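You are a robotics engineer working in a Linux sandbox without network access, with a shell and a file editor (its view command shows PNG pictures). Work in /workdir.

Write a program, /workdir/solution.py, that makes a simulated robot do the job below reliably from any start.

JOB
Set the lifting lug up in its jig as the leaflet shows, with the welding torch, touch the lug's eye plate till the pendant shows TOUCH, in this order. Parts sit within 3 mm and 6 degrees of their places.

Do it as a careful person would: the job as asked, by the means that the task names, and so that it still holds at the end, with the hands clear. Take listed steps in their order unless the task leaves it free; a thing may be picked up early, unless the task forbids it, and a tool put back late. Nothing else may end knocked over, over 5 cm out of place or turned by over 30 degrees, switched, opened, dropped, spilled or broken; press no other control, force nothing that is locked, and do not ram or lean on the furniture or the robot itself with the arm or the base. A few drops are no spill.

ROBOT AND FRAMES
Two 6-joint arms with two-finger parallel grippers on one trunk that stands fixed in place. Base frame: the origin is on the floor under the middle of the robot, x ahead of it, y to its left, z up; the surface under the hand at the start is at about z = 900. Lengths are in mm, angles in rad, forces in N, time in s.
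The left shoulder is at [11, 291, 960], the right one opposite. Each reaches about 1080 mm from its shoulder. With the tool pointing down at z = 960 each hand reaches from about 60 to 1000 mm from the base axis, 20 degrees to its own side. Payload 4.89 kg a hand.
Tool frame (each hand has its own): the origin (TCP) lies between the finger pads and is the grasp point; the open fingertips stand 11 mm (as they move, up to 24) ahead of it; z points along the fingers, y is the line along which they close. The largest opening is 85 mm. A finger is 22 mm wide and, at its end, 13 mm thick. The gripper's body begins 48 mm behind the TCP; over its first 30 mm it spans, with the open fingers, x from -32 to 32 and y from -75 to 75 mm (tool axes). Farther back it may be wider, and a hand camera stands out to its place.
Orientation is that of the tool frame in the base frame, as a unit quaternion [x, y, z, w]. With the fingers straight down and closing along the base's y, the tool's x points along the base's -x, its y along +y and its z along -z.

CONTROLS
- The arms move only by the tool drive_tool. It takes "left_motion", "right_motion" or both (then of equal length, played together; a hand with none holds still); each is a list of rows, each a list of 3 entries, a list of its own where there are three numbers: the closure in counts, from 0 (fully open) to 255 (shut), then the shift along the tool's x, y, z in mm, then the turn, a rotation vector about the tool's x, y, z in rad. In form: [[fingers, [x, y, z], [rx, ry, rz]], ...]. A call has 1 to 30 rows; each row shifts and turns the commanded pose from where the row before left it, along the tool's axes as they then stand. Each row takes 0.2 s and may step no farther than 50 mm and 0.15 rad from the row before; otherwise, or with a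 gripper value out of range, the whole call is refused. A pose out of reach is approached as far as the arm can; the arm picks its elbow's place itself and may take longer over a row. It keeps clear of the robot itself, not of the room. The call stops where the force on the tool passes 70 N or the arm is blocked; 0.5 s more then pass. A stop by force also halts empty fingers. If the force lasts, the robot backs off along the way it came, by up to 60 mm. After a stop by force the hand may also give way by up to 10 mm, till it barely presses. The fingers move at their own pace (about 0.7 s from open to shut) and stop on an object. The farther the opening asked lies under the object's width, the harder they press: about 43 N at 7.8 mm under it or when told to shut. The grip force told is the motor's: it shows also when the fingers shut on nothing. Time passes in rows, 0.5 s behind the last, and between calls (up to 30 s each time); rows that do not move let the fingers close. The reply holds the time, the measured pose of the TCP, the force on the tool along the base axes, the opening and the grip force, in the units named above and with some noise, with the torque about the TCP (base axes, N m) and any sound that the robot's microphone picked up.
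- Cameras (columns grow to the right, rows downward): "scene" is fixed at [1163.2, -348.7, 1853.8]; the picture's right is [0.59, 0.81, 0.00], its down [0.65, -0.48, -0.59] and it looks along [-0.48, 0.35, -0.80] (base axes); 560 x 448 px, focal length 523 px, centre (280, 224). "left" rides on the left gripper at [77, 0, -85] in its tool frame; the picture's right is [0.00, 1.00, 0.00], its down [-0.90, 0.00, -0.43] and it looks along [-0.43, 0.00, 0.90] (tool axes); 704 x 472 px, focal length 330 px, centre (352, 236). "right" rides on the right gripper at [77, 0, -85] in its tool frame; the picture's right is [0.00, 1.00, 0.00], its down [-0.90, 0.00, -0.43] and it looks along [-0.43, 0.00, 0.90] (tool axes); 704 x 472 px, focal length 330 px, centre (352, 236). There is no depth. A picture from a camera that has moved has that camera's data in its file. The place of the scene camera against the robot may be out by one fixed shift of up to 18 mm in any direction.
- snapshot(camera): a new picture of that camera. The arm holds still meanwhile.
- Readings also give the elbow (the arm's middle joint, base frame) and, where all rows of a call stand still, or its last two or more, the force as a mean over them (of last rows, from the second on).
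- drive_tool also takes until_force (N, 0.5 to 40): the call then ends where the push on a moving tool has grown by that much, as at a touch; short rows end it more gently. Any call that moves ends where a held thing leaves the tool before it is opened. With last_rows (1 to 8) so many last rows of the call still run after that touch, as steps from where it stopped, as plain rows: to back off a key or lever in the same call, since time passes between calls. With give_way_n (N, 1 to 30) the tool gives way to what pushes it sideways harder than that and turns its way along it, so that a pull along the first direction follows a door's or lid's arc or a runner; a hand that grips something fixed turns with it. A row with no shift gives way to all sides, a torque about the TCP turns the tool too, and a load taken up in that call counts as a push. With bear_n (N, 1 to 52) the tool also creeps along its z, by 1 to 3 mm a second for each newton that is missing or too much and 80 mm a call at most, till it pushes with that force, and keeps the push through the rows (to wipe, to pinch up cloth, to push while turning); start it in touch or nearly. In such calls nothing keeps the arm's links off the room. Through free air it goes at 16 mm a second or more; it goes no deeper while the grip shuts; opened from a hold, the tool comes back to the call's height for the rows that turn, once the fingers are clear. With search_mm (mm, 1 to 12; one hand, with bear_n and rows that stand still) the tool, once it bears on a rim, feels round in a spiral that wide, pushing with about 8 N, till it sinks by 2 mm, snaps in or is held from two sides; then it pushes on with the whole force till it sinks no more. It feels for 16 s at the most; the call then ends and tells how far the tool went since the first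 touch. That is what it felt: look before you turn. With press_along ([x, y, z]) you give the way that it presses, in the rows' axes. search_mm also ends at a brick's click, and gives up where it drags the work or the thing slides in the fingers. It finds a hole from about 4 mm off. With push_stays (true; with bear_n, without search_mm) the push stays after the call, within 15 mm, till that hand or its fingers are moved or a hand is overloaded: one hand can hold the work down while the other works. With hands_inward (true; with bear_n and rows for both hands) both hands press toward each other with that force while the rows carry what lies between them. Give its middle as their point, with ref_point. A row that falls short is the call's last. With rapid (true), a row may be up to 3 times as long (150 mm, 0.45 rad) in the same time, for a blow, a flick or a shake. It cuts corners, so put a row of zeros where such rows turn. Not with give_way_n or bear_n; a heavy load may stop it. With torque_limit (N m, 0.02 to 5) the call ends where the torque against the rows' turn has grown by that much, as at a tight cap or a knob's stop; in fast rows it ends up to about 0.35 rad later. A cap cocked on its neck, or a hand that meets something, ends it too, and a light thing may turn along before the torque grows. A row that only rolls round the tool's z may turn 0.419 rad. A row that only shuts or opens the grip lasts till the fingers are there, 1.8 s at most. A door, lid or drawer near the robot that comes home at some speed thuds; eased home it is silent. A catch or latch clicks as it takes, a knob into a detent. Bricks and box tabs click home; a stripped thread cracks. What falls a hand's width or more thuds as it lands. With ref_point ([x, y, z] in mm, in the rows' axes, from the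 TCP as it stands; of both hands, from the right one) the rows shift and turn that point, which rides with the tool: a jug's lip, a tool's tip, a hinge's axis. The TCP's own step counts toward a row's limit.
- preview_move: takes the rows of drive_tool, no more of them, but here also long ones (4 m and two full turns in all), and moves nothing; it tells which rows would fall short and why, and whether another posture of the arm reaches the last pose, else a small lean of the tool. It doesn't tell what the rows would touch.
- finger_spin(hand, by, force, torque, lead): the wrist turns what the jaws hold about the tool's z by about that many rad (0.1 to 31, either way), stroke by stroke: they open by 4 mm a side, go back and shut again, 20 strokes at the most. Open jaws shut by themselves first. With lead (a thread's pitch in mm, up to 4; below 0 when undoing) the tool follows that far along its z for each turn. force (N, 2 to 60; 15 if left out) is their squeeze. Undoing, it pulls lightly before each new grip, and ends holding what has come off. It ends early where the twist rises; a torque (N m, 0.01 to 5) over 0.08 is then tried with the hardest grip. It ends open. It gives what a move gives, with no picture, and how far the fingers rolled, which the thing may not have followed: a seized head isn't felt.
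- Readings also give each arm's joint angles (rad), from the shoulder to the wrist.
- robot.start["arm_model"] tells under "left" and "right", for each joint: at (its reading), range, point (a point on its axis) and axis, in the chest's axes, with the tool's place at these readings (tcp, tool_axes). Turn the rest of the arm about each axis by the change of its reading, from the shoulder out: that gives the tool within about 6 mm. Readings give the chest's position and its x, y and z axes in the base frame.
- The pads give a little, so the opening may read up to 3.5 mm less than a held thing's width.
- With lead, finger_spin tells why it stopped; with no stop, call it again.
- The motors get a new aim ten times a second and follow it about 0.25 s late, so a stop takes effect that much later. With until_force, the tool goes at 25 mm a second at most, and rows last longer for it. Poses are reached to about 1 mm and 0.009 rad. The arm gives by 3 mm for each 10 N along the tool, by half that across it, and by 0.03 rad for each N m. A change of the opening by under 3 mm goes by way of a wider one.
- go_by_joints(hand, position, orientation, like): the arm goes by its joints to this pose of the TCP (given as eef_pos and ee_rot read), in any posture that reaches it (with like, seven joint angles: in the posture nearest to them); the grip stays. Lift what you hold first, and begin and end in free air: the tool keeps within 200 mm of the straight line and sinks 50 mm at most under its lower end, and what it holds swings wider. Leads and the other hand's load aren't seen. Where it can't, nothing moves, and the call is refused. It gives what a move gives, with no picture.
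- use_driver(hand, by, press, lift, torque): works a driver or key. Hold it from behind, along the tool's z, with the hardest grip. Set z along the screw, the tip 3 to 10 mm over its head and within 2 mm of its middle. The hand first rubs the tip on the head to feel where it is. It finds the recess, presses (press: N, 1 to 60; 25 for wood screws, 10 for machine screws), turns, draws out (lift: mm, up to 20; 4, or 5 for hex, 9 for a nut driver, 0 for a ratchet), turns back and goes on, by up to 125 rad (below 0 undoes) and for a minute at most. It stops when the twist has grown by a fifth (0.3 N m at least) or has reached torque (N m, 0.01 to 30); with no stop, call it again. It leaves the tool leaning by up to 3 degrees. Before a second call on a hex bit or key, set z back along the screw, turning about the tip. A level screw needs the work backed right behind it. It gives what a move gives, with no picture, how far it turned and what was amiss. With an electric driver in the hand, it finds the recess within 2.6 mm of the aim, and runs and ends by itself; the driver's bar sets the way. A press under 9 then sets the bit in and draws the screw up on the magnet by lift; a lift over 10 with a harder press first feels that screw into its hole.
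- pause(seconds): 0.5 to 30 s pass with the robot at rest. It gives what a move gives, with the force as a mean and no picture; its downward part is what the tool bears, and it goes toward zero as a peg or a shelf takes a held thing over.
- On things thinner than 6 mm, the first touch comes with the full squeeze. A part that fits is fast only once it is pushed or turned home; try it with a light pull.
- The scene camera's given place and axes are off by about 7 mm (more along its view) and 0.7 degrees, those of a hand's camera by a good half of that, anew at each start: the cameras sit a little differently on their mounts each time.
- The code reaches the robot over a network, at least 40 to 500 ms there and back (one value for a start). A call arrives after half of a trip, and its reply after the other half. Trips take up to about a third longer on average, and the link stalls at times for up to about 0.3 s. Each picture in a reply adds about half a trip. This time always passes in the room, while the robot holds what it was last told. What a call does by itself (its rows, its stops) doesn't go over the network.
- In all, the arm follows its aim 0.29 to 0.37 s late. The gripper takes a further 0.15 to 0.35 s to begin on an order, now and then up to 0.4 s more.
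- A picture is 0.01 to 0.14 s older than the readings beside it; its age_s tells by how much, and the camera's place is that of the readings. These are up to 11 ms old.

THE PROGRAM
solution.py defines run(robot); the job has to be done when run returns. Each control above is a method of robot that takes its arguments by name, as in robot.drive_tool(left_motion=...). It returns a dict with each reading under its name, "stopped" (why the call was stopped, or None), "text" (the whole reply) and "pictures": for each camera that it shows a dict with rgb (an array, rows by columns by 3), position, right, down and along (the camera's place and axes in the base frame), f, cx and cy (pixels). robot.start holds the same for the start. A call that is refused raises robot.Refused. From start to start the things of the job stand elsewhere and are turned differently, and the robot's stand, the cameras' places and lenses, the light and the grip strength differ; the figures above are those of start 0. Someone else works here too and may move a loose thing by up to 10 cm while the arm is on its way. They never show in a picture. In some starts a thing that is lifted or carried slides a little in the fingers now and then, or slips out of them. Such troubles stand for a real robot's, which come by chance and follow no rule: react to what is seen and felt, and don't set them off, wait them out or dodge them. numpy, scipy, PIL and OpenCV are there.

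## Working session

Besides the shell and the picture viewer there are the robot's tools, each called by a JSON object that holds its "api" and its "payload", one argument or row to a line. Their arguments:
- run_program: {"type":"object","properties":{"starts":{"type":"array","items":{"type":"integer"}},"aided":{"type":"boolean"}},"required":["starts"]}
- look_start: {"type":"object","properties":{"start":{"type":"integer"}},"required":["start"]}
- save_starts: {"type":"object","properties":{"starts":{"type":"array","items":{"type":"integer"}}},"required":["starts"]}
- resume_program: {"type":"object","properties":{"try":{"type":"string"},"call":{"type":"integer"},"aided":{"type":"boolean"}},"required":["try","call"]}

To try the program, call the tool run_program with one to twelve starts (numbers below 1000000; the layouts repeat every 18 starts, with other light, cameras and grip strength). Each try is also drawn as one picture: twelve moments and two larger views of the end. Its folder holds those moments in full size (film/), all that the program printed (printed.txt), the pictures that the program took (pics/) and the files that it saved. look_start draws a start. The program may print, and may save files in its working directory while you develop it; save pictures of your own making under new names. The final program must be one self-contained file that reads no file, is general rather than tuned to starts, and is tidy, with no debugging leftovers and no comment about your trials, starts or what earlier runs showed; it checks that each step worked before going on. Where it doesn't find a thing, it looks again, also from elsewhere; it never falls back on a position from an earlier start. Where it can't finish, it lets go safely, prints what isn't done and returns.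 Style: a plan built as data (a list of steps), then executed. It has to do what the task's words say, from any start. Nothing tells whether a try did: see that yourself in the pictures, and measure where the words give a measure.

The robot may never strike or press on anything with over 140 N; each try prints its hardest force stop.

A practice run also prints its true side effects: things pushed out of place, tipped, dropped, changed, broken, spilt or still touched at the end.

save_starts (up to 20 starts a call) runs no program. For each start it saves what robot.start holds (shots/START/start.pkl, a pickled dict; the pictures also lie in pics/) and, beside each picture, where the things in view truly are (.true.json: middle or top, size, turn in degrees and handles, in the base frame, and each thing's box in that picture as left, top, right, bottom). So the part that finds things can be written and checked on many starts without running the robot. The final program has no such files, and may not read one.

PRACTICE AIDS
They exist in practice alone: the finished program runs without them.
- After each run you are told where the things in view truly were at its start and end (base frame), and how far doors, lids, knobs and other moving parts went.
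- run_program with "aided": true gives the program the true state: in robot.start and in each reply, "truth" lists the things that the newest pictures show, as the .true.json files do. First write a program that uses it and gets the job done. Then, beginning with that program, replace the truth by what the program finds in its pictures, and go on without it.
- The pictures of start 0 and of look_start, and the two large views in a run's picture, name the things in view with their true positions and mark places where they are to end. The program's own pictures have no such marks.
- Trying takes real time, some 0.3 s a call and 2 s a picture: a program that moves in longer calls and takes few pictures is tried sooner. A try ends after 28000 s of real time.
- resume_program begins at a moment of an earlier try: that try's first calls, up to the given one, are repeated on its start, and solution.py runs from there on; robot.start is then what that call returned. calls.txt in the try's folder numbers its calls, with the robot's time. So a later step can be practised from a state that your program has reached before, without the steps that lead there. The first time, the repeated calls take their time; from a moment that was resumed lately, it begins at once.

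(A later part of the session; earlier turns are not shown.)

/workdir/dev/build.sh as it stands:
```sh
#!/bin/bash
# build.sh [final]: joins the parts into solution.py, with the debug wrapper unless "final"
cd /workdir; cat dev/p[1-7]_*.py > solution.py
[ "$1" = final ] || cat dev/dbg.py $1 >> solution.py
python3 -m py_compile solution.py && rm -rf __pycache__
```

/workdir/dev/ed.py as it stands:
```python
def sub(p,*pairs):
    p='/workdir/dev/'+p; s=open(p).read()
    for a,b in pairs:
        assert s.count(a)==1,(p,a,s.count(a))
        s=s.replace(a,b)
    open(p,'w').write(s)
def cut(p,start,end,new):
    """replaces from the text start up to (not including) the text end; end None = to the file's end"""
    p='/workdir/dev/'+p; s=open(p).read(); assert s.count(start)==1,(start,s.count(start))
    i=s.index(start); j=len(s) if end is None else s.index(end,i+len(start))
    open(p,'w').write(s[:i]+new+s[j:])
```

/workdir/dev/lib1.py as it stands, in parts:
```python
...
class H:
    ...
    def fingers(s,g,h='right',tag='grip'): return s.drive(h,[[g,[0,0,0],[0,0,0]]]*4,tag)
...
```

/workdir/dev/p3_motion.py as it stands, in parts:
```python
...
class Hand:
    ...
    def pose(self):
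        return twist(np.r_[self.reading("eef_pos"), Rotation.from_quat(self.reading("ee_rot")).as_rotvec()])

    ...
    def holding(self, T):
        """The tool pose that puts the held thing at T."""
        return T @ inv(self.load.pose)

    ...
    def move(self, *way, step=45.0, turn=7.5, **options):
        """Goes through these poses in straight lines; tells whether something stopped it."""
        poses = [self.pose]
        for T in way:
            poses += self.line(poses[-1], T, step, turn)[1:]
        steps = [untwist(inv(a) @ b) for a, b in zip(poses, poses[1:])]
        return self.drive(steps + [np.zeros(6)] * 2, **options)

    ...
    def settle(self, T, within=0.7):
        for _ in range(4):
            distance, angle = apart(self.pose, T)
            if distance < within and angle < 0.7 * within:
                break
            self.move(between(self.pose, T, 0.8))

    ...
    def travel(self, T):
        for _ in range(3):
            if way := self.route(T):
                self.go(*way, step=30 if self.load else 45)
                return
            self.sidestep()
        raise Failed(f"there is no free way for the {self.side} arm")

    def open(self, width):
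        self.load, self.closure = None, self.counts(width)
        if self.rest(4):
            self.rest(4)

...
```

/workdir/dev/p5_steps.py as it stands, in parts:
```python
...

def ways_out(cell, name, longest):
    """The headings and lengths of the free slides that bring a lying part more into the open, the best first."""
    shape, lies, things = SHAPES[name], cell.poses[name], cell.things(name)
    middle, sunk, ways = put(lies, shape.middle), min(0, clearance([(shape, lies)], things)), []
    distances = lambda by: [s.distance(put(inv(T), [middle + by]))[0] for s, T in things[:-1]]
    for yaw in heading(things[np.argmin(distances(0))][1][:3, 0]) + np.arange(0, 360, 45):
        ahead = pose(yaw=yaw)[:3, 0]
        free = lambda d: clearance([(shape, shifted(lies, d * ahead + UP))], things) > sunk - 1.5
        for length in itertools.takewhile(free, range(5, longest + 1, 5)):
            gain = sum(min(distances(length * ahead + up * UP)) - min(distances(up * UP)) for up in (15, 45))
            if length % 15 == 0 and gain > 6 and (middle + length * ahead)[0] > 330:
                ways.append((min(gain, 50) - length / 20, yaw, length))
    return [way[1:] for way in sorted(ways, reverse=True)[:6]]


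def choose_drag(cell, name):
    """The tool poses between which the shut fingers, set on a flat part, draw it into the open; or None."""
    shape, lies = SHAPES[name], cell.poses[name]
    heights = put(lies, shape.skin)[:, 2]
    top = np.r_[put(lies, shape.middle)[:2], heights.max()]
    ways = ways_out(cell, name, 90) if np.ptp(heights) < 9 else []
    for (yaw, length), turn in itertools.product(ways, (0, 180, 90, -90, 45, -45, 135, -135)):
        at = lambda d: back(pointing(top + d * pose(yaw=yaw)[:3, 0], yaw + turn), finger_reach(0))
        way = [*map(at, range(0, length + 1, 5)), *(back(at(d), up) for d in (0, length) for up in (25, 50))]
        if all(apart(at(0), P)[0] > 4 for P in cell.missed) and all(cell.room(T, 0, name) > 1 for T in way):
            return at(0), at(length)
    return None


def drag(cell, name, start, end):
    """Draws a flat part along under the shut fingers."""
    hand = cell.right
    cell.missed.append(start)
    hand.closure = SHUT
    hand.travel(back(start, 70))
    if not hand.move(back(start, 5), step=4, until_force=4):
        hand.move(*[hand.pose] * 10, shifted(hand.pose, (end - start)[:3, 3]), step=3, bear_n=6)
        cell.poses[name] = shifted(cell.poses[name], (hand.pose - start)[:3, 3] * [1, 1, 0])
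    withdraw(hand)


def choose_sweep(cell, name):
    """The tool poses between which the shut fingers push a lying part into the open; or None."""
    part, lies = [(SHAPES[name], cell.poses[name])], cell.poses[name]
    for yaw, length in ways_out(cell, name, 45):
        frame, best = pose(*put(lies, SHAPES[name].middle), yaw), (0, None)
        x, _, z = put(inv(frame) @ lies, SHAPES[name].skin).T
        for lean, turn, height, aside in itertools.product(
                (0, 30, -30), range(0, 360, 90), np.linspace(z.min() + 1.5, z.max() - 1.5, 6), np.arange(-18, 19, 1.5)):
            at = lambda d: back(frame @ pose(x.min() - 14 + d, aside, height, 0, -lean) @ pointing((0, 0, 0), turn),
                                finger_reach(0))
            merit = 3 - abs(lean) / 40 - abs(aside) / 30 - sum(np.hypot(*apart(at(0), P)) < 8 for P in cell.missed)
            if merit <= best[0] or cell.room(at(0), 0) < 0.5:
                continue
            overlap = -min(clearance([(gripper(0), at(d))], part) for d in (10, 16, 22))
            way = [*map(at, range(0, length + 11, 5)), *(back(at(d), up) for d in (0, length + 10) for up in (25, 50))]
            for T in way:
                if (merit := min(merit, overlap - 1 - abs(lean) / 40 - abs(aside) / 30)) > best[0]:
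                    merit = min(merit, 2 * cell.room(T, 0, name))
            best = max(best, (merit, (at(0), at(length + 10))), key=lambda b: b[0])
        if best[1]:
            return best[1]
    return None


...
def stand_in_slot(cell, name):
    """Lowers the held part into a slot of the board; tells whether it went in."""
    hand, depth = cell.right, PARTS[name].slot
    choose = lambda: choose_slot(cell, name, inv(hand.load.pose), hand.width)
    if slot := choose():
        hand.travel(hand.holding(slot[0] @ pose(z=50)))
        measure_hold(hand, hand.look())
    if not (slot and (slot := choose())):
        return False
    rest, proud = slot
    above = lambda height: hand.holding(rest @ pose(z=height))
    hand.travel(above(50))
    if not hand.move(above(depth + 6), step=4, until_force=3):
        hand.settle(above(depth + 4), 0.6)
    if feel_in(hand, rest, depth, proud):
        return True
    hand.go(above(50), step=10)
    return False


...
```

{"api": "run_program", "payload": {
  "starts": [500,501,502,503,504,5008,6002,6005]
}}

```text
start 500: the program ran to its end; ended at 685 s after 271 calls; force stops 0; side effects: none; picture: runs/041_start500/film.png
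truly, at the start (base frame, mm): lug jig middle [552.0, 113.0, 946.0], turned 132.0 degrees; slotted pad middle [550.0, -124.0, 918.0], turned 41.0 degrees; eye plate middle [633.0, -205.0, 949.0], turned -90.0 degrees; gusset middle [633.0, -52.0, 929.0], turned 0.0 degrees; gusset middle [633.0, -112.0, 929.0], turned 0.0 degrees; locating pin middle [561.0, -215.0, 930.0], turned -90.0 degrees; welding torch middle [954.0, 188.0, 917.0], turned 118.0 degrees; leaflet middle [585.0, 455.0, 1033.0], turned -90.0 degrees; parts board middle [585.0, -150.0, 915.0], turned -90.0 degrees; clear button middle [733.0, -259.0, 963.0], slid to -0.0 (shut 0.0, open 2.0); arc enable button middle [732.0, -224.0, 961.0], slid to -0.0 (shut 0.0, open 2.0); gas test button middle [735.0, -294.0, 961.0], slid to -0.0 (shut 0.0, open 2.0); wire jog button middle [736.0, -329.0, 961.0], slid to -0.0 (shut 0.0, open 2.0); steel base plate middle [741.0, 253.0, 905.0], turned -90.0 degrees; voltage trim knob middle [772.0, -214.0, 971.0], turned to -0.0 degrees (shut -90.0, open 90.0); upright steel tab middle [782.0, 245.0, 929.0], turned -90.0 degrees
truly, at the end (base frame, mm): lug jig middle [552.0, 113.0, 946.0], turned 132.0 degrees; slotted pad middle [559.0, 120.0, 920.0], turned 132.0 degrees; eye plate middle [559.0, 120.0, 955.0], turned -48.0 degrees; gusset middle [570.0, 131.0, 936.0], turned 42.0 degrees; locating pin middle [541.0, 103.0, 972.0], turned 132.0 degrees; welding torch middle [952.0, 189.0, 917.0], turned 109.0 degrees; parts board middle [585.0, -148.0, 915.0], turned -90.0 degrees; clear button middle [733.0, -259.0, 963.0], slid to -0.0 (shut 0.0, open 2.0); arc enable button middle [732.0, -224.0, 961.0], slid to -0.0 (shut 0.0, open 2.0); gas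 test button middle [735.0, -294.0, 961.0], slid to -0.0 (shut 0.0, open 2.0)
truly, parts that move: clear button slides from 0 (shut) to 2 (open) mm: -0 at the start, -0 to -0 on the way, -0 at the end; arc enable button slides from 0 (shut) to 2 (open) mm: -0 at the start, -0 to -0 on the way, -0 at the end; gas test button slides from 0 (shut) to 2 (open) mm: -0 at the start, -0 to -0 on the way, -0 at the end; wire jog button slides from 0 (shut) to 2 (open) mm: -0 at the start, -0 to -0 on the way, -0 at the end; voltage trim knob turns from -90 (shut) to 90 (open) degrees: -0 at the start, -0 to -0 on the way, -0 at the end; jog direction switch turns from -12 (shut) to 12 (open) degrees: -12 at the start, -12 to -12 on the way, -12 at the end; emergency stop button slides from 0 (shut) to 5 (open) mm: 0 at the start, 0 to 0 on the way, 0 at the end; pendant power switch turns from -12 (shut) to 12 (open) degrees: 12 at the start, 12 to 12 on the way, 12 at the end
calls 271 pics 62 real 990 cpu 129

start 501: the program ran to its end; ended at 747 s after 274 calls; force stops 0; side effects: none; picture: runs/041_start501/film.png
truly, at the start (base frame, mm): lug jig middle [437.0, 101.0, 946.0], turned 177.0 degrees; slotted pad middle [427.0, -94.0, 920.0], turned -90.0 degrees; eye plate middle [483.0, -205.0, 949.0], turned -90.0 degrees; gusset middle [483.0, -52.0, 929.0], turned 0.0 degrees; gusset middle [483.0, -112.0, 929.0], turned 0.0 degrees; locating pin middle [411.0, -215.0, 930.0], turned -90.0 degrees; welding torch middle [804.0, 188.0, 917.0], turned 118.0 degrees; arc enable button middle [582.0, -224.0, 961.0], slid to -0.0 (shut 0.0, open 2.0); clear button middle [583.0, -259.0, 963.0], slid to -0.0 (shut 0.0, open 2.0); voltage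 trim knob middle [622.0, -214.0, 971.0], turned to -0.0 degrees (shut -90.0, open 90.0); parts board middle [435.0, -150.0, 915.0], turned -90.0 degrees; gas test button middle [585.0, -294.0, 961.0], slid to -0.0 (shut 0.0, open 2.0); wire jog button middle [586.0, -329.0, 961.0], slid to -0.0 (shut 0.0, open 2.0); pendant power switch middle [662.0, -214.0, 964.0], turned to 12.0 degrees (shut -12.0, open 12.0); jog direction switch middle [627.0, -331.0, 964.0], turned to -12.0 degrees (shut -12.0, open 12.0); control pendant middle [631.0, -275.0, 933.0], turned -88.0 degrees
truly, at the end (base frame, mm): lug jig middle [437.0, 101.0, 946.0], turned 177.0 degrees; slotted pad middle [438.0, 111.0, 920.0], turned -3.0 degrees; eye plate middle [438.0, 111.0, 955.0], turned -3.0 degrees; gusset middle [437.0, 96.0, 936.0], turned -93.0 degrees; locating pin middle [437.0, 86.0, 972.0], turned 176.0 degrees; welding torch middle [802.0, 188.0, 917.0], turned 111.0 degrees; clear button middle [583.0, -259.0, 963.0], slid to -0.0 (shut 0.0, open 2.0); arc enable button middle [582.0, -224.0, 961.0], slid to -0.0 (shut 0.0, open 2.0); gas test button middle [585.0, -294.0, 961.0], slid to -0.0 (shut 0.0, open 2.0); wire jog button middle [586.0, -329.0, 961.0], slid to -0.0 (shut 0.0, open 2.0); voltage trim knob middle [622.0, -214.0, 971.0], turned to -0.0 degrees (shut -90.0, open 90.0); parts board middle [435.0, -150.0, 915.0], turned -90.0 degrees; jog direction switch middle [627.0, -331.0, 964.0], turned to -12.0 degrees (shut -12.0, open 12.0); emergency stop button middle [662.0, -329.0, 979.0], slid to 0.0 (shut 0.0, open 5.0); control pendant middle [631.0, -275.0, 933.0], turned -88.0 degrees; pendant power switch middle [662.0, -214.0, 964.0], turned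 to 12.0 degrees (shut -12.0, open 12.0)
truly, parts that move: arc enable button slides from 0 (shut) to 2 (open) mm: -0 at the start, -0 to -0 on the way, -0 at the end; clear button slides from 0 (shut) to 2 (open) mm: -0 at the start, -0 to -0 on the way, -0 at the end; voltage trim knob turns from -90 (shut) to 90 (open) degrees: -0 at the start, -0 to -0 on the way, -0 at the end; gas test button slides from 0 (shut) to 2 (open) mm: -0 at the start, -0 to -0 on the way, -0 at the end; wire jog button slides from 0 (shut) to 2 (open) mm: -0 at the start, -0 to -0 on the way, -0 at the end; pendant power switch turns from -12 (shut) to 12 (open) degrees: 12 at the start, 12 to 12 on the way, 12 at the end; jog direction switch turns from -12 (shut) to 12 (open) degrees: -12 at the start, -12 to -12 on the way, -12 at the end; emergency stop button slides from 0 (shut) to 5 (open) mm: 0 at the start, 0 to 0 on the way, 0 at the end
calls 274 pics 62 real 1042 cpu 149

start 502: the program ran to its end; ended at 684 s after 268 calls; force stops 0; side effects: none; picture: runs/041_start502/film.png
truly, at the start (base frame, mm): lug jig middle [425.0, 4.0, 946.0], turned 88.0 degrees; slotted pad middle [352.0, -150.0, 918.0], turned -75.0 degrees; eye plate middle [483.0, -305.0, 949.0], turned -90.0 degrees; gusset middle [483.0, -152.0, 929.0], turned 0.0 degrees; gusset middle [483.0, -212.0, 929.0], turned 0.0 degrees; locating pin middle [411.0, -315.0, 930.0], turned -90.0 degrees; welding torch middle [804.0, 88.0, 917.0], turned 118.0 degrees; arc enable button middle [582.0, -324.0, 961.0], slid to -0.0 (shut 0.0, open 2.0); clear button middle [583.0, -359.0, 963.0], slid to -0.0 (shut 0.0, open 2.0); voltage trim knob middle [622.0, -314.0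, 971.0], turned to -0.0 degrees (shut -90.0, open 90.0); gas test button middle [585.0, -394.0, 961.0], slid to -0.0 (shut 0.0, open 2.0); wire jog button middle [586.0, -429.0, 961.0], slid to -0.0 (shut 0.0, open 2.0); jog direction switch middle [627.0, -431.0, 964.0], turned to -12.0 degrees (shut -12.0, open 12.0); pendant power switch middle [662.0, -314.0, 964.0], turned to 12.0 degrees (shut -12.0, open 12.0); emergency stop button middle [662.0, -429.0, 979.0], slid to 0.0 (shut 0.0, open 5.0); parts board middle [435.0, -250.0, 915.0], turned -90.0 degrees
truly, at the end (base frame, mm): lug jig middle [425.0, 4.0, 946.0], turned 88.0 degrees; slotted pad middle [435.0, 3.0, 920.0], turned -92.0 degrees; eye plate middle [435.0, 3.0, 955.0], turned -92.0 degrees; gusset middle [450.0, 3.0, 936.0], turned -2.0 degrees; gusset middle [420.0, 4.0, 936.0], turned 178.0 degrees; locating pin middle [410.0, 4.0, 972.0], turned 88.0 degrees; welding torch middle [802.0, 87.0, 917.0], turned 110.0 degrees; parts board middle [435.0, -249.0, 915.0], turned -90.0 degrees; arc enable button middle [582.0, -324.0, 961.0], slid to -0.0 (shut 0.0, open 2.0); clear button middle [583.0, -359.0, 963.0], slid to -0.0 (shut 0.0, open 2.0); voltage trim knob middle [622.0, -314.0, 971.0], turned to -0.0 degrees (shut -90.0, open 90.0); gas test button middle [585.0, -394.0, 961.0], slid to -0.0 (shut 0.0, open 2.0); wire jog button middle [586.0, -429.0, 961.0], slid to -0.0 (shut 0.0, open 2.0); pendant power switch middle [662.0, -314.0, 964.0], turned to 12.0 degrees (shut -12.0, open 12.0); control pendant middle [631.0, -375.0, 933.0], turned -88.0 degrees; jog direction switch middle [627.0, -431.0, 964.0], turned to -12.0 degrees (shut -12.0, open 12.0)
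truly, parts that move: arc enable button slides from 0 (shut) to 2 (open) mm: -0 at the start, -0 to -0 on the way, -0 at the end; clear button slides from 0 (shut) to 2 (open) mm: -0 at the start, -0 to -0 on the way, -0 at the end; voltage trim knob turns from -90 (shut) to 90 (open) degrees: -0 at the start, -0 to -0 on the way, -0 at the end; gas test button slides from 0 (shut) to 2 (open) mm: -0 at the start, -0 to -0 on the way, -0 at the end; wire jog button slides from 0 (shut) to 2 (open) mm: -0 at the start, -0 to -0 on the way, -0 at the end; jog direction switch turns from -12 (shut) to 12 (open) degrees: -12 at the start, -12 to -12 on the way, -12 at the end; pendant power switch turns from -12 (shut) to 12 (open) degrees: 12 at the start, 12 to 12 on the way, 12 at the end; emergency stop button slides from 0 (shut) to 5 (open) mm: 0 at the start, 0 to 0 on the way, 0 at the end
calls 268 pics 62 real 1011 cpu 123

start 503: the program ran to its end; ended at 781 s after 287 calls; force stops 0; side effects: none; picture: runs/041_start503/film.png
truly, at the start (base frame, mm): lug jig middle [501.0, 117.0, 946.0], turned -105.0 degrees; slotted pad middle [457.0, -118.0, 918.0], turned -111.0 degrees; eye plate middle [583.0, -205.0, 949.0], turned -90.0 degrees; gusset middle [583.0, -52.0, 929.0], turned 0.0 degrees; gusset middle [583.0, -112.0, 929.0], turned 0.0 degrees; locating pin middle [511.0, -215.0, 930.0], turned -90.0 degrees; welding torch middle [904.0, 188.0, 917.0], turned 118.0 degrees; clear button middle [683.0, -259.0, 963.0], slid to -0.0 (shut 0.0, open 2.0); arc enable button middle [682.0, -224.0, 961.0], slid to -0.0 (shut 0.0, open 2.0); gas test button middle [685.0, -294.0, 961.0], slid to -0.0 (shut 0.0, open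 2.0); wire jog button middle [686.0, -329.0, 961.0], slid to -0.0 (shut 0.0, open 2.0); parts board middle [535.0, -150.0, 915.0], turned -90.0 degrees; voltage trim knob middle [722.0, -214.0, 971.0], turned to -0.0 degrees (shut -90.0, open 90.0); jog direction switch middle [727.0, -331.0, 964.0], turned to -12.0 degrees (shut -12.0, open 12.0); control pendant middle [731.0, -275.0, 933.0], turned -88.0 degrees; emergency stop button middle [762.0, -329.0, 979.0], slid to 0.0 (shut 0.0, open 5.0)
truly, at the end (base frame, mm): lug jig middle [501.0, 117.0, 946.0], turned -105.0 degrees; slotted pad middle [491.0, 120.0, 920.0], turned -105.0 degrees; eye plate middle [491.0, 120.0, 955.0], turned -105.0 degrees; gusset middle [476.0, 124.0, 936.0], turned 165.0 degrees; gusset middle [506.0, 116.0, 936.0], turned -15.0 degrees; locating pin middle [515.0, 114.0, 972.0], turned -105.0 degrees; welding torch middle [900.0, 187.0, 917.0], turned 112.0 degrees; parts board middle [535.0, -150.0, 915.0], turned -90.0 degrees; clear button middle [683.0, -259.0, 963.0], slid to -0.0 (shut 0.0, open 2.0); arc enable button middle [682.0, -224.0, 961.0], slid to -0.0 (shut 0.0, open 2.0); gas test button middle [685.0, -294.0, 961.0], slid to -0.0 (shut 0.0, open 2.0); wire jog button middle [686.0, -329.0, 961.0], slid to -0.0 (shut 0.0, open 2.0); voltage trim knob middle [722.0, -214.0, 971.0], turned to -0.0 degrees (shut -90.0, open 90.0); leaflet middle [535.0, 455.0, 1033.0], turned -90.0 degrees; jog direction switch middle [727.0, -331.0, 964.0], turned to -12.0 degrees (shut -12.0, open 12.0)
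truly, parts that move: clear button slides from 0 (shut) to 2 (open) mm: -0 at the start, -0 to -0 on the way, -0 at the end; arc enable button slides from 0 (shut) to 2 (open) mm: -0 at the start, -0 to -0 on the way, -0 at the end; gas test button slides from 0 (shut) to 2 (open) mm: -0 at the start, -0 to -0 on the way, -0 at the end; wire jog button slides from 0 (shut) to 2 (open) mm: -0 at the start, -0 to -0 on the way, -0 at the end; voltage trim knob turns from -90 (shut) to 90 (open) degrees: -0 at the start, -0 to -0 on the way, -0 at the end; jog direction switch turns from -12 (shut) to 12 (open) degrees: -12 at the start, -12 to -12 on the way, -12 at the end; emergency stop button slides from 0 (shut) to 5 (open) mm: 0 at the start, 0 to 0 on the way, 0 at the end; pendant power switch turns from -12 (shut) to 12 (open) degrees: 12 at the start, 12 to 12 on the way, 12 at the end
trouble (touch the eye plate till the pendant shows TOUCH): there is no room to bring the torch to the eye plate
calls 287 pics 70 real 1110 cpu 159

start 504: the program ran to its end; ended at 688 s after 267 calls; force stops 0; side effects: none; picture: runs/041_start504/film.png
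truly, at the start (base frame, mm): lug jig middle [435.0, 15.0, 946.0], turned -90.0 degrees; slotted pad middle [390.0, -227.0, 918.0], turned -76.0 degrees; eye plate middle [483.0, -305.0, 949.0], turned -90.0 degrees; gusset middle [483.0, -152.0, 929.0], turned 0.0 degrees; gusset middle [483.0, -212.0, 929.0], turned 0.0 degrees; locating pin middle [411.0, -315.0, 930.0], turned -90.0 degrees; welding torch middle [804.0, 88.0, 917.0], turned 118.0 degrees; arc enable button middle [582.0, -324.0, 961.0], slid to -0.0 (shut 0.0, open 2.0); voltage trim knob middle [622.0, -314.0, 971.0], turned to -0.0 degrees (shut -90.0, open 90.0); clear button middle [583.0, -359.0, 963.0], slid to -0.0 (shut 0.0, open 2.0); pendant power switch middle [662.0, -314.0, 964.0], turned to 12.0 degrees (shut -12.0, open 12.0); gas test button middle [585.0, -394.0, 961.0], slid to -0.0 (shut 0.0, open 2.0); parts board middle [435.0, -250.0, 915.0], turned -90.0 degrees; wire jog button middle [586.0, -429.0, 961.0], slid to -0.0 (shut 0.0, open 2.0); control pendant middle [631.0, -375.0, 933.0], turned -88.0 degrees; leaflet middle [433.0, 354.0, 1033.0], turned -89.0 degrees
truly, at the end (base frame, mm): lug jig middle [435.0, 15.0, 946.0], turned -90.0 degrees; slotted pad middle [425.0, 15.0, 920.0], turned -90.0 degrees; eye plate middle [425.0, 15.0, 955.0], turned -90.0 degrees; gusset middle [410.0, 15.0, 936.0], turned 180.0 degrees; gusset middle [440.0, 14.0, 936.0], turned 0.0 degrees; locating pin middle [450.0, 15.0, 972.0], turned -90.0 degrees; welding torch middle [800.0, 89.0, 917.0], turned 112.0 degrees; parts board middle [435.0, -250.0, 915.0], turned -90.0 degrees; arc enable button middle [582.0, -324.0, 961.0], slid to -0.0 (shut 0.0, open 2.0);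 clear button middle [583.0, -359.0, 963.0], slid to -0.0 (shut 0.0, open 2.0); voltage trim knob middle [622.0, -314.0, 971.0], turned to -0.0 degrees (shut -90.0, open 90.0); gas test button middle [585.0, -394.0, 961.0], slid to -0.0 (shut 0.0, open 2.0); pendant power switch middle [662.0, -314.0, 964.0], turned to 12.0 degrees (shut -12.0, open 12.0); control pendant middle [631.0, -375.0, 933.0], turned -88.0 degrees; jog direction switch middle [627.0, -431.0, 964.0], turned to -12.0 degrees (shut -12.0, open 12.0); emergency stop button middle [662.0, -429.0, 979.0], slid to 0.0 (shut 0.0, open 5.0)
truly, parts that move: arc enable button slides from 0 (shut) to 2 (open) mm: -0 at the start, -0 to -0 on the way, -0 at the end; voltage trim knob turns from -90 (shut) to 90 (open) degrees: -0 at the start, -0 to -0 on the way, -0 at the end; clear button slides from 0 (shut) to 2 (open) mm: -0 at the start, -0 to -0 on the way, -0 at the end; pendant power switch turns from -12 (shut) to 12 (open) degrees: 12 at the start, 12 to 12 on the way, 12 at the end; gas test button slides from 0 (shut) to 2 (open) mm: -0 at the start, -0 to -0 on the way, -0 at the end; wire jog button slides from 0 (shut) to 2 (open) mm: -0 at the start, -0 to -0 on the way, -0 at the end; jog direction switch turns from -12 (shut) to 12 (open) degrees: -12 at the start, -12 to -12 on the way, -12 at the end; emergency stop button slides from 0 (shut) to 5 (open) mm: 0 at the start, 0 to 0 on the way, 0 at the end
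calls 267 pics 62 real 1017 cpu 122

start 5008: the program ran to its end; ended at 515 s after 196 calls; force stops 0; side effects: none; picture: runs/041_start5008/film.png
truly, at the start (base frame, mm): lug jig middle [485.0, 65.0, 946.0], turned -90.0 degrees; slotted pad middle [439.0, -164.0, 920.0], turned 48.0 degrees; eye plate middle [550.0, -262.0, 949.0], turned -86.0 degrees; gusset middle [540.0, -110.0, 929.0], turned 4.0 degrees; gusset middle [544.0, -169.0, 929.0], turned 4.0 degrees; locating pin middle [479.0, -276.0, 930.0], turned -86.0 degrees; welding torch middle [854.0, 138.0, 917.0], turned 118.0 degrees; arc enable button middle [632.0, -274.0, 961.0], slid to -0.0 (shut 0.0, open 2.0); clear button middle [633.0, -309.0, 963.0], slid to -0.0 (shut 0.0, open 2.0); voltage trim knob middle [672.0, -264.0, 971.0], turned to -0.0 degrees (shut -90.0, open 90.0); gas test button middle [635.0, -344.0, 961.0], slid to -0.0 (shut 0.0, open 2.0); parts board middle [498.0, -211.0, 915.0], turned -86.0 degrees; wire jog button middle [636.0, -379.0, 961.0], slid to -0.0 (shut 0.0, open 2.0); pendant power switch middle [712.0, -264.0, 964.0], turned to 12.0 degrees (shut -12.0, open 12.0); control pendant middle [681.0, -325.0, 933.0], turned -88.0 degrees; jog direction switch middle [677.0, -381.0, 964.0], turned to -12.0 degrees (shut -12.0, open 12.0)
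truly, at the end (base frame, mm): lug jig middle [485.0, 65.0, 946.0], turned -90.0 degrees; slotted pad middle [475.0, 65.0, 920.0], turned 90.0 degrees; eye plate middle [475.0, 65.0, 955.0], turned 90.0 degrees; gusset middle [460.0, 65.0, 936.0], turned -180.0 degrees; gusset middle [491.0, 65.0, 936.0], turned 0.0 degrees; locating pin middle [500.0, 65.0, 972.0], turned -90.0 degrees; welding torch middle [854.0, 138.0, 917.0], turned 118.0 degrees; steel base plate middle [641.0, 203.0, 905.0], turned -90.0 degrees; upright steel tab middle [682.0, 195.0, 929.0], turned -90.0 degrees; parts board middle [499.0, -210.0, 915.0], turned -86.0 degrees; red welding magnet middle [730.0, 232.0, 943.0], turned 0.0 degrees; short stop pin middle [629.0, 320.0, 910.0], turned -90.0 degrees; torch nozzle middle [787.0, -4.0, 917.0], turned 118.0 degrees; leaflet middle [485.0, 405.0, 1033.0], turned -90.0 degrees; arc enable button middle [632.0, -274.0, 961.0], slid to -0.0 (shut 0.0, open 2.0); voltage trim knob middle [672.0, -264.0, 971.0], turned to -0.0 degrees (shut -90.0, open 90.0)
truly, parts that move: arc enable button slides from 0 (shut) to 2 (open) mm: -0 at the start, -0 to -0 on the way, -0 at the end; clear button slides from 0 (shut) to 2 (open) mm: -0 at the start, -0 to -0 on the way, -0 at the end; voltage trim knob turns from -90 (shut) to 90 (open) degrees: -0 at the start, -0 to -0 on the way, -0 at the end; gas test button slides from 0 (shut) to 2 (open) mm: -0 at the start, -0 to -0 on the way, -0 at the end; wire jog button slides from 0 (shut) to 2 (open) mm: -0 at the start, -0 to -0 on the way, -0 at the end; pendant power switch turns from -12 (shut) to 12 (open) degrees: 12 at the start, 12 to 12 on the way, 12 at the end; jog direction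 switch turns from -12 (shut) to 12 (open) degrees: -12 at the start, -12 to -12 on the way, -12 at the end; emergency stop button slides from 0 (shut) to 5 (open) mm: 0 at the start, 0 to 0 on the way, 0 at the end
calls 196 pics 37 real 794 cpu 78

start 6002: the program ran to its end; ended at 700 s after 254 calls; force stops 0; side effects: none; picture: runs/041_start6002/film.png
truly, at the start (base frame, mm): lug jig middle [535.0, 115.0, 946.0], turned -90.0 degrees; slotted pad middle [513.0, -47.0, 920.0], turned -92.0 degrees; eye plate middle [597.0, -174.0, 949.0], turned -92.0 degrees; gusset middle [601.0, -21.0, 929.0], turned -2.0 degrees; gusset middle [600.0, -81.0, 929.0], turned -2.0 degrees; locating pin middle [525.0, -182.0, 930.0], turned -92.0 degrees; welding torch middle [904.0, 188.0, 917.0], turned 118.0 degrees; leaflet middle [535.0, 455.0, 1033.0], turned -90.0 degrees; parts board middle [551.0, -118.0, 915.0], turned -92.0 degrees; steel base plate middle [690.0, 253.0, 905.0], turned -90.0 degrees; upright steel tab middle [732.0, 245.0, 929.0], turned -90.0 degrees; short stop pin middle [679.0, 370.0, 910.0], turned -90.0 degrees; arc enable button middle [682.0, -224.0, 961.0], slid to -0.0 (shut 0.0, open 2.0); clear button middle [683.0, -259.0, 963.0], slid to -0.0 (shut 0.0, open 2.0); red welding magnet middle [780.0, 282.0, 943.0], turned 0.0 degrees; voltage trim knob middle [722.0, -214.0, 971.0], turned to -0.0 degrees (shut -90.0, open 90.0)
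truly, at the end (base frame, mm): lug jig middle [535.0, 115.0, 946.0], turned -90.0 degrees; slotted pad middle [525.0, 115.0, 920.0], turned -90.0 degrees; eye plate middle [525.0, 115.0, 955.0], turned 90.0 degrees; gusset middle [601.0, -21.0, 929.0], turned -2.0 degrees; gusset middle [571.0, -79.0, 919.0], turned -6.0 degrees; locating pin middle [525.0, -181.0, 930.0], turned -92.0 degrees; welding torch middle [904.0, 188.0, 917.0], turned 118.0 degrees; steel base plate middle [690.0, 253.0, 905.0], turned -90.0 degrees; upright steel tab middle [732.0, 245.0, 929.0], turned -90.0 degrees; parts board middle [550.0, -118.0, 915.0], turned -92.0 degrees; red welding magnet middle [780.0, 282.0, 943.0], turned 0.0 degrees; short stop pin middle [679.0, 370.0, 910.0], turned -90.0 degrees; torch nozzle middle [837.0, 47.0, 917.0], turned 118.0 degrees; leaflet middle [535.0, 455.0, 1033.0], turned -90.0 degrees; arc enable button middle [682.0, -224.0, 961.0], slid to -0.0 (shut 0.0, open 2.0); voltage trim knob middle [722.0, -214.0, 971.0], turned to -0.0 degrees (shut -90.0, open 90.0)
truly, parts that move: arc enable button slides from 0 (shut) to 2 (open) mm: -0 at the start, -0 to -0 on the way, -0 at the end; clear button slides from 0 (shut) to 2 (open) mm: -0 at the start, -0 to -0 on the way, -0 at the end; voltage trim knob turns from -90 (shut) to 90 (open) degrees: -0 at the start, -0 to -0 on the way, -0 at the end; pendant power switch turns from -12 (shut) to 12 (open) degrees: 12 at the start, 12 to 12 on the way, 12 at the end; jog direction switch turns from -12 (shut) to 12 (open) degrees: -12 at the start, -12 to -12 on the way, -12 at the end; emergency stop button slides from 0 (shut) to 5 (open) mm: 0 at the start, 0 to 0 on the way, 0 at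 the end; gas test button slides from 0 (shut) to 2 (open) mm: -0 at the start, -0 to -0 on the way, -0 at the end; wire jog button slides from 0 (shut) to 2 (open) mm: -0 at the start, -0 to -0 on the way, -0 at the end
trouble (stand the eye plate in the long slot): staged drop
calls 254 pics 50 real 948 cpu 157

start 6005: the program ran to its end; ended at 576 s after 220 calls; force stops 0; side effects: none; picture: runs/041_start6005/film.png
truly, at the start (base frame, mm): lug jig middle [485.0, 115.0, 946.0], turned -90.0 degrees; slotted pad middle [404.0, -60.0, 918.0], turned -89.0 degrees; eye plate middle [533.0, -205.0, 949.0], turned -90.0 degrees; gusset middle [533.0, -52.0, 929.0], turned 0.0 degrees; gusset middle [533.0, -112.0, 929.0], turned 0.0 degrees; locating pin middle [461.0, -214.0, 930.0], turned -90.0 degrees; welding torch middle [854.0, 188.0, 917.0], turned 118.0 degrees; leaflet middle [485.0, 455.0, 1033.0], turned -90.0 degrees; parts board middle [485.0, -150.0, 915.0], turned -90.0 degrees; arc enable button middle [632.0, -224.0, 961.0], slid to -0.0 (shut 0.0, open 2.0); clear button middle [633.0, -259.0, 963.0], slid to -0.0 (shut 0.0, open 2.0); voltage trim knob middle [672.0, -214.0, 971.0], turned to -0.0 degrees (shut -90.0, open 90.0); gas test button middle [635.0, -294.0, 961.0], slid to -0.0 (shut 0.0, open 2.0); wire jog button middle [636.0, -329.0, 961.0], slid to -0.0 (shut 0.0, open 2.0); upright steel tab middle [682.0, 245.0, 929.0], turned -90.0 degrees; steel base plate middle [640.0, 253.0, 905.0], turned -90.0 degrees
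truly, at the end (base frame, mm): lug jig middle [485.0, 115.0, 946.0], turned -90.0 degrees; slotted pad middle [475.0, 115.0, 920.0], turned -90.0 degrees; eye plate middle [475.0, 115.0, 955.0], turned 90.0 degrees; gusset middle [533.0, -52.0, 929.0], turned 0.0 degrees; gusset middle [490.0, 115.0, 936.0], turned 0.0 degrees; locating pin middle [461.0, -214.0, 930.0], turned -90.0 degrees; welding torch middle [854.0, 188.0, 917.0], turned 118.0 degrees; steel base plate middle [640.0, 253.0, 905.0], turned -90.0 degrees; upright steel tab middle [682.0, 245.0, 929.0], turned -90.0 degrees; red welding magnet middle [730.0, 282.0, 943.0], turned 0.0 degrees; parts board middle [485.0, -150.0, 915.0], turned -90.0 degrees; short stop pin middle [629.0, 370.0, 910.0], turned -90.0 degrees; leaflet middle [485.0, 455.0, 1033.0], turned -90.0 degrees; torch nozzle middle [787.0, 47.0, 917.0], turned 118.0 degrees; arc enable button middle [632.0, -224.0, 961.0], slid to -0.0 (shut 0.0, open 2.0); voltage trim knob middle [672.0, -214.0, 971.0], turned to -0.0 degrees (shut -90.0, open 90.0)
truly, parts that move: arc enable button slides from 0 (shut) to 2 (open) mm: -0 at the start, -0 to -0 on the way, -0 at the end; clear button slides from 0 (shut) to 2 (open) mm: -0 at the start, -0 to -0 on the way, -0 at the end; voltage trim knob turns from -90 (shut) to 90 (open) degrees: -0 at the start, -0 to -0 on the way, -0 at the end; gas test button slides from 0 (shut) to 2 (open) mm: -0 at the start, -0 to -0 on the way, -0 at the end; wire jog button slides from 0 (shut) to 2 (open) mm: -0 at the start, -0 to -0 on the way, -0 at the end; pendant power switch turns from -12 (shut) to 12 (open) degrees: 12 at the start, 12 to 12 on the way, 12 at the end; jog direction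 switch turns from -12 (shut) to 12 (open) degrees: -12 at the start, -12 to -12 on the way, -12 at the end; emergency stop button slides from 0 (shut) to 5 (open) mm: 0 at the start, 0 to 0 on the way, 0 at the end
trouble (stand a gusset between the eye plate and the post): staged drop
calls 220 pics 54 real 877 cpu 175
```

```bash
cd /workdir; for s in 500 501 502 503 504 5008; do echo == $s $(grep "feel:\|thread_pin" runs/041_start$s/log.txt | sed 's/feel://' | tr -d '\n' | tr -s ' '); grep "shows_touch\|pin gap" runs/041_start$s/log.txt | tr -d '\n' | cut -c1-420; echo; done; for s in 6002 6005; do echo == $s; grep -A3 "STAGED DRAG" runs/041_start$s/log.txt | grep -v "^ look\|refine" | sed -E 's/stopped in row.*/STOP/' | cut -c1-150; grep "choose_drag\|examine\|stand_in\|choose_pinch\|choose_spot\|choose_sweep" runs/041_start$s/log.txt | cut -c1-140; done
```

```text
== 500 [ 0.2 0.1 -1.2] [ 0.8 -0.6 -1.6] [ 0.2 -0.2 -1.4] thread_pin: True off [ 0.4 0.2 -0.1] (15s)
  check_lug: ['pad', 'eye plate', 'inner gusset', 'outer gusset', 'pin'] pin gap 0.3 (15s)  shows_touch: True tip in eye [-8.3 -0.6 19. ] (8s)  check_lug: ['pad', 'eye plate', 'inner gusset', 'outer gusset', 'pin'] pin gap 0.6 (14s)

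== 501 [ 0.2 -0.1 -1.1] [ 0.2 -0.1 -0.9] [-1.2 0.1 -0.2] [-0.3 -0.1 -1.4] thread_pin: True off [-0.5 -0. -0.7] (22s)
  check_lug: ['pad', 'eye plate', 'inner gusset', 'outer gusset', 'pin'] pin gap 0.3 (17s)  shows_touch: True tip in eye [-14.6  -1.2  15.1] (9s)  check_lug: ['pad', 'eye plate', 'inner gusset', 'outer gusset', 'pin'] pin gap 0.4 (15s)

== 502 [-0.1 0. -1.2] [ 0. 0.2 -1.3] thread_pin: True off [-0.7 -0.3 -0.6] (11s)
  check_lug: ['pad', 'eye plate', 'inner gusset', 'outer gusset', 'pin'] pin gap 0.3 (13s)  shows_touch: True tip in eye [-7.8 -0.2 18.1]  check_lug: ['pad', 'eye plate', 'inner gusset', 'outer gusset', 'pin'] pin gap 0.3 (13s)

== 503 [ 0. 0.1 -1.4] [ 0. 0.1 -1.2] thread_pin: True off [ 0.1 -0.1 0.1] (11s)
  check_lug: ['pad', 'eye plate', 'inner gusset', 'outer gusset', 'pin'] pin gap 0.3 (14s)  shows_touch: True tip in eye [ 0.4  0.4 19.6] (9s)  check_lug: ['pad', 'eye plate', 'inner gusset', 'outer gusset', 'pin'] pin gap 0.3 (24s)

== 504 [-0. 0. -1.3] [-0.4 -0.2 -3.1] [-0.4 0.7 -1.5] [ 0. -0.2 -2.1] [-0.1 0.4 -1.1] thread_pin: True off [ 0.4 -0.2 -1.4] (25s)
  check_lug: ['pad', 'eye plate', 'inner gusset', 'outer gusset', 'pin'] pin gap 0.4 (16s)  shows_touch: True tip in eye [-0.3  0.9 20. ] (9s)  check_lug: ['pad', 'eye plate', 'inner gusset', 'outer gusset', 'pin'] pin gap 0.4 (13s)

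== 5008 [-0.1 0.2 -1.6] [-1.3 -0.1 -0.9] [-1.4 0. -1.1] [-0.4 0.2 -3. ] [-0.3 0. -2.8] [ 0.1 -0.1 -1.3] thread_pin: True off [-0.3 -0. -3. ] (41s)
  check_lug: ['pad', 'eye plate', 'inner gusset', 'outer gusset', 'pin'] pin gap 0.2 (12s)

== 6002
  examine: True [512.5 -46.8 919.7] y88.3 t0.0 (28s)
  examine: True [667.2 -81.  905.1] y-88.6 t68.9 (79s)
  choose_drag: eye plate NONE
  choose_pinch: eye plate slot True w47/59 slant 19 [  0.   13.4  46.2  97.5 -97.5  45.5] cost 0.69
  stand_in_slot: False [ 596.4 -173.   967. ] y-91.7 t0.1 (72s)
  choose_pinch: eye plate slot True w47/59 slant 40 [  0.   22.2  40.6  97.5  97.5 -45.5] cost 1.58
  choose_spot: [777.6 -62.1 904.1] y-60.0 t90.0
  examine: True [779.9 -61.3 903.1] y-61.2 t90.0 (44s)
  choose_drag: eye plate NONE
  choose_pinch: eye plate slot True w47/59 slant 40 [  0.   22.2  40.6  97.5 -97.5  45.5] cost 1.58
  stand_in_slot: False [ 596.6 -175.3  967. ] y88.4 t0.2 (77s)
  choose_pinch: eye plate slot True NONE
  choose_pinch: eye plate slot True w47/59 slant 40 [  0.   22.2  40.6  97.5  97.5 -45.5] cost 1.58
  choose_spot: [735.  -50.6 904.1] y30.0 t90.0
  examine: True [736.1 -49.7 903.1] y30.1 t90.0 (17s)
  choose_drag: eye plate NONE
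  choose_pinch: eye plate slot True w47/59 slant 40 [  0.   22.2  40.6  97.5 -97.5  45.5] cost 1.58
  stand_in_slot: True [ 596.2 -173.5  917.7] y88.4 t0.3 (19s)
== 6005
STAGED DRAG from [596.9 -91.7 902.4]
 c130 t339.3 r [597.5 -91.5 934.8] y-135.0 t0.2 F[ 0.1 -0.8  0.2] w0.0 {'until_force': 4}  
 c131 t345.4 r [629.6 -59.9 928.5] y-135.0 t0.2 F[ 0.  -0.2  5.1] w0.0 {'bear_n': 6}  
  examine: True [403.3 -60.5 917.3] y-89.4 t29.4 (29s)
  examine: True [ 597.4 -102.8  902.4] y2.5 t90.0 (71s)
  choose_drag: inner gusset [596.9 -91.7 929.7] y-135.1 t0.0 -> [628.8 -59.9 929.7]
  examine: True [608.5 -84.7 902.3] y-7.1 t90.0 (33s)
  choose_pinch: inner gusset slot True w23/35 slant 50 [  -0.   -22.6   20.9 -104.1  104.1   37.9] cost 1.51 (9s)
  stand_in_slot: False [ 532.8 -111.5  968.2] y-0.3 t0.9 (9s)
  choose_pinch: inner gusset slot True w23/35 slant 50 [  -0.   -22.6   20.9 -104.1  104.1   37.9] cost 1.51
  choose_spot: [684.6 -77.6 904.5] y0.0 t80.6
  examine: True [684.3 -78.3 902.3] y-0.7 t90.0 (23s)
  choose_pinch: inner gusset slot True w23/35 slant 50 [  -0.   -22.6   20.9 -104.1  104.1   37.9] cost 1.51
  stand_in_slot: True [ 532.3 -112.8  924.9] y0.1 t0.3 (17s)
```

```bash
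cd /workdir; python3 - <<'E'
exec(open('dev/ed.py').read())
sub('p5_steps.py',
('''def ways_out(cell, name, longest):''','''def ways_out(cell, name):'''),
("range(5, longest + 1, 5)):","range(5, 46, 5)):"),
("""ways.append((min(gain, 50) - length / 20, yaw, length))""","""ways.append((gain, yaw, length))"""),
("ways_out(cell, name, 45):","ways_out(cell, name):"),
("ways_out(cell, name, 90) if","ways_out(cell, name) if"),
('"""Draws a flat part along under the shut fingers."""','"""Draws a flat part along under the shut fingers; it follows them about half of the way."""'),
("(hand.pose - start)[:3, 3] * [1, 1, 0])","(end - start)[:3, 3] / 2)"))
E
grep -B16 "stand_in_slot" runs/041_start6002/log.txt | grep -v "^ look" | sed -E 's/stopped in row.*/STOP/; s/ t[0-9.]+ r / /' | cut -c1-150 | head -48; grep -B12 -A6 "no room to bring" runs/041_start503/log.txt | cut -c1-170 | grep -v "^ look"
```

```text
 c115 [626.9 -81.4 935.8] y-178.6 t19.1 F[0.1 0.2 0.5] w59.0 {'until_force': 5}  
  shut: w48.7 F[0.2 0.4 0. ]
  fit EYE v[32] 0.65 d[-0.1  0.9  0.4 -0.2  0.1 -0.9] -> [ 597.5 -175.8  968.2] y87.7 t0.4
  best EYE v[32] 0.75 d[ 0.2  2.   3.9  0.7 -0.3 -1.4] -> [ 596.4 -175.4  968.7] y87.2 t0.6
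 c125 [ 611.  -174.9  984.5] y-179.9 t50.2 F[ 0.2 -0.4 -1.9] w48.7 {'until_force': 3}  
 c129 [ 608.5 -174.2  980.2] y-179.5 t50.1 F[-0.1  0.4  1.7] w48.7 {'until_force': 4} STOP
 c131 [ 611.6 -173.3  981.5] y-179.5 t50.1 F[-0.5  0.1 -0.9] w48.7 {'until_force': 2.5}  
  hemmed_in: False
 c133 [ 605.8 -173.6  980.1] y179.2 t50.5 F[ 0.3 -3.6  7.5] w48.2 {'bear_n': 8, 'search_mm': 3}  
 c135 [ 608.3 -174.1  983.4] y179.0 t50.3 F[-0.1 -0.8 -1. ] w48.2 {'until_force': 2.5}  
  hemmed_in: False
 c137 [ 607.6 -179.6  979.5] y179.8 t50.7 F[0.1 1.9 5.6] w47.6 {'bear_n': 8, 'search_mm': 6}  
 c139 [ 610.7 -180.1  981.2] y179.4 t50.9 F[-0.2  0.7 -1.8] w47.6 {'until_force': 2.5}  
  hemmed_in: False
  feel_in: False [ 5.1 -1.2 20.7 -0.2  0.6 -1.1] (51s)
  stand_in_slot: False [ 596.4 -173.   967. ] y-91.7 t0.1 (72s)
--
 c158 [742.4 -82.6 927.7] y-151.2 t39.6 F[ 0.5 -0.7 -0.8] w59.4 {'until_force': 5}  
  shut: w47.3 F[ 0.7  0.1 -0.2]
  fit EYE v[37] 0.68 d[-0.4  0.3  0.1 -0.1 -0.2 -0.4] -> [ 595.1 -175.1  967.7] y88.1 t0.5
  best EYE v[37] 0.71 d[-0.1  1.8  3.   1.3 -0.6 -0.3] -> [ 593.5 -174.8  967.5] y88.2 t1.7
 c168 [ 575.2 -172.5  978.3] y-0.8 t51.6 F[ 0.3  0.4 -1.5] w47.3 {'until_force': 3}  
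 c171 [ 575.4 -173.7  972.7] y-0.5 t52.0 F[ 0.5 -0.5  0.7] w47.3 {'until_force': 4} STOP
 c173 [ 572.8 -172.6  975.2] y-0.5 t52.0 F[ 0.8  0.1 -3. ] w47.3 {'until_force': 2.5}  
  hemmed_in: False
 c175 [ 576.8 -173.3  973. ] y-1.0 t52.2 F[-1.6  1.1  6. ] w47.3 {'bear_n': 8, 'search_mm': 3}  
 c177 [ 574.  -172.8  975.7] y-0.9 t52.2 F[ 0.3 -0.3 -1.4] w47.3 {'until_force': 2.5}  
  hemmed_in: False
 c179 [ 577.4 -178.4  973. ] y-1.6 t52.7 F[-0.1  2.8  6.7] w47.3 {'bear_n': 8, 'search_mm': 6}  
 c181 [ 574.  -178.   975.3] y-1.6 t52.7 F[ 1.3  0.  -1.6] w47.3 {'until_force': 2.5}  
  hemmed_in: False
  feel_in: False [-5.1 -3.4 19.2 -1.2 -0.5 -0.5] (60s)
  stand_in_slot: False [ 596.6 -175.3  967. ] y88.4 t0.2 (77s)
--
  refine: v[38, 39, 40] 0.70 d[ 0.2 -1.1 -0.3  0.1  0.2  1.5] mid [751.8 -76.7 903.6] (1s)
  examine: True [736.1 -49.7 903.1] y30.1 t90.0 (17s)
  choose_grasp: NONE
  choose_drag: eye plate NONE
  choose_pinch: eye plate slot True w47/59 slant 40 [  0.   22.2  40.6  97.5 -97.5  45.5] cost 1.58
  fit EYE v[41] 0.67 d[-0.   0.6  0.   0.1  0.   0.2] -> [736.1 -49.7 903.8] y30.1 t89.9
  settle: [ 0.   0.9 -0.6  0.1 -0.1 -0.3]
 c200 [758.1 -85.5 927.2] y-60.4 t39.9 F[0.1 0.6 0.3] w59.4 {'until_force': 5}  
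  shut: w47.4 F[-0.4  0.3  0.2]
  fit EYE v[42] 0.70 d[-0.3  0.1  0.1 -0.   0.2 -0.2] -> [ 596.7 -176.2  968.8] y88.3 t0.6
  best EYE v[42] 0.71 d[ 0.   1.9  2.4  1.7 -0.2 -0.1] -> [ 594.9 -175.8  968.2] y88.4 t2.2
 c211 [ 574.9 -172.2  980.5] y-1.6 t50.1 F[ 0.1 -0.3 -1.5] w47.4 {'until_force': 3}  
 c214 [ 573.7 -172.8  958.1] y-1.7 t50.1 F[ 1.  -0.1  0.5] w47.4 {'until_force': 4} STOP
  feel_in: True [ 0.4  0.9  0.3 -0.3 -0.  -0.1]
  fit JIG v[49, 50] 0.92 d[-0.1  0.2 -0.2 -0.  -0.  -0. ] -> [500.6 117.4 898.5] y-104.6 t0.0
  best TORCH v[51, 52] 0.78 d[ 0.5  0.8  1.2  0.4  3.  -0.1] -> [ 722.6  198.2 1042.3] y34.5 t23.6
  measure_torch: left tip [ 486.8  126.  1023.2] hold [20.5  0.5  1.6 -1.7 -6.  -0.1] F[ 9.6  0.4 -5.3] M[ 1.1  5.6 -0.9]
  fit JIG v[51, 52] 0.93 d[-0.3 -0.  -0.2 -0.  -0.   0. ] -> [500.5 117.6 898.5] y-104.6 t0.0
  choose_touch: [ 34.5   3.2 -23.4] tip [492.5 128.3 992.2] n [ 9.4 37.5 92.2]
  best TORCH v[53, 54] 0.77 d[-0.1 -0.6  0.5 -0.3  0.1 -0. ] -> [ 729.1  206.1 1026.5] y34.6 t24.0
  measure_torch: left tip [ 493.5  133.6 1006. ] hold [20.6 -0.1  1.1 -1.5 -5.9 -0. ] F[ 7.8  1.  -4.6] M[1.8 4.3 0.4]
  fit JIG v[53, 54] 0.92 d[ 0.   0.1 -0.1 -0.  -0.1 -0. ] -> [500.5 117.2 898.6] y-104.6 t0.1
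## trouble (touch the eye plate till the pendant shows TOUCH): there is no room to bring the torch to the eye plate
## touch call 227 t595.2 cpu124
  choose_touch: [ 20.8   0.  -24. ] tip [490.3 120.1 993.9] n [ -0.4   0.5 100. ]
  best TORCH v[55, 56] 0.74 d[ 0.5  0.8 -2.1 -0.7 -0.7  1.2] -> [ 734.8  135.1 1039.9] y21.0 t25.3
  measure_torch: left tip [ 488.   119.1 1034.3] hold [19.9  0.7  3.1 -0.7 -6.6 -1.1] F[ 3.2  2.9 -3.9] M[ 2.9  3.5 11.9]
```

```bash
cd /workdir; python3 - <<'E'
exec(open('dev/ed.py').read())
sub('p5_steps.py',
('''    above = lambda height: hand.holding(rest @ pose(z=height))
    hand.travel(above(50))
    if not hand.move(above(depth + 6), step=4, until_force=3):
        hand.settle(above(depth + 4), 0.6)
''','''    above = lambda height, aside=0: hand.holding(rest @ pose(0, aside, height))
    hand.travel(above(50))
    if not hand.move(above(depth + 7), step=4, until_force=3):
        for aside in (0, 1.2, -1.2, 2.4, -2.4, 0):
            hand.settle(above(depth + 6, aside), 0.6)
            if not hand.move(above(max(depth - 4, proud), aside), step=1, until_force=3):
                break
'''))
E
dev/build.sh dev/x_slip.py
```

```text
(no output)
```

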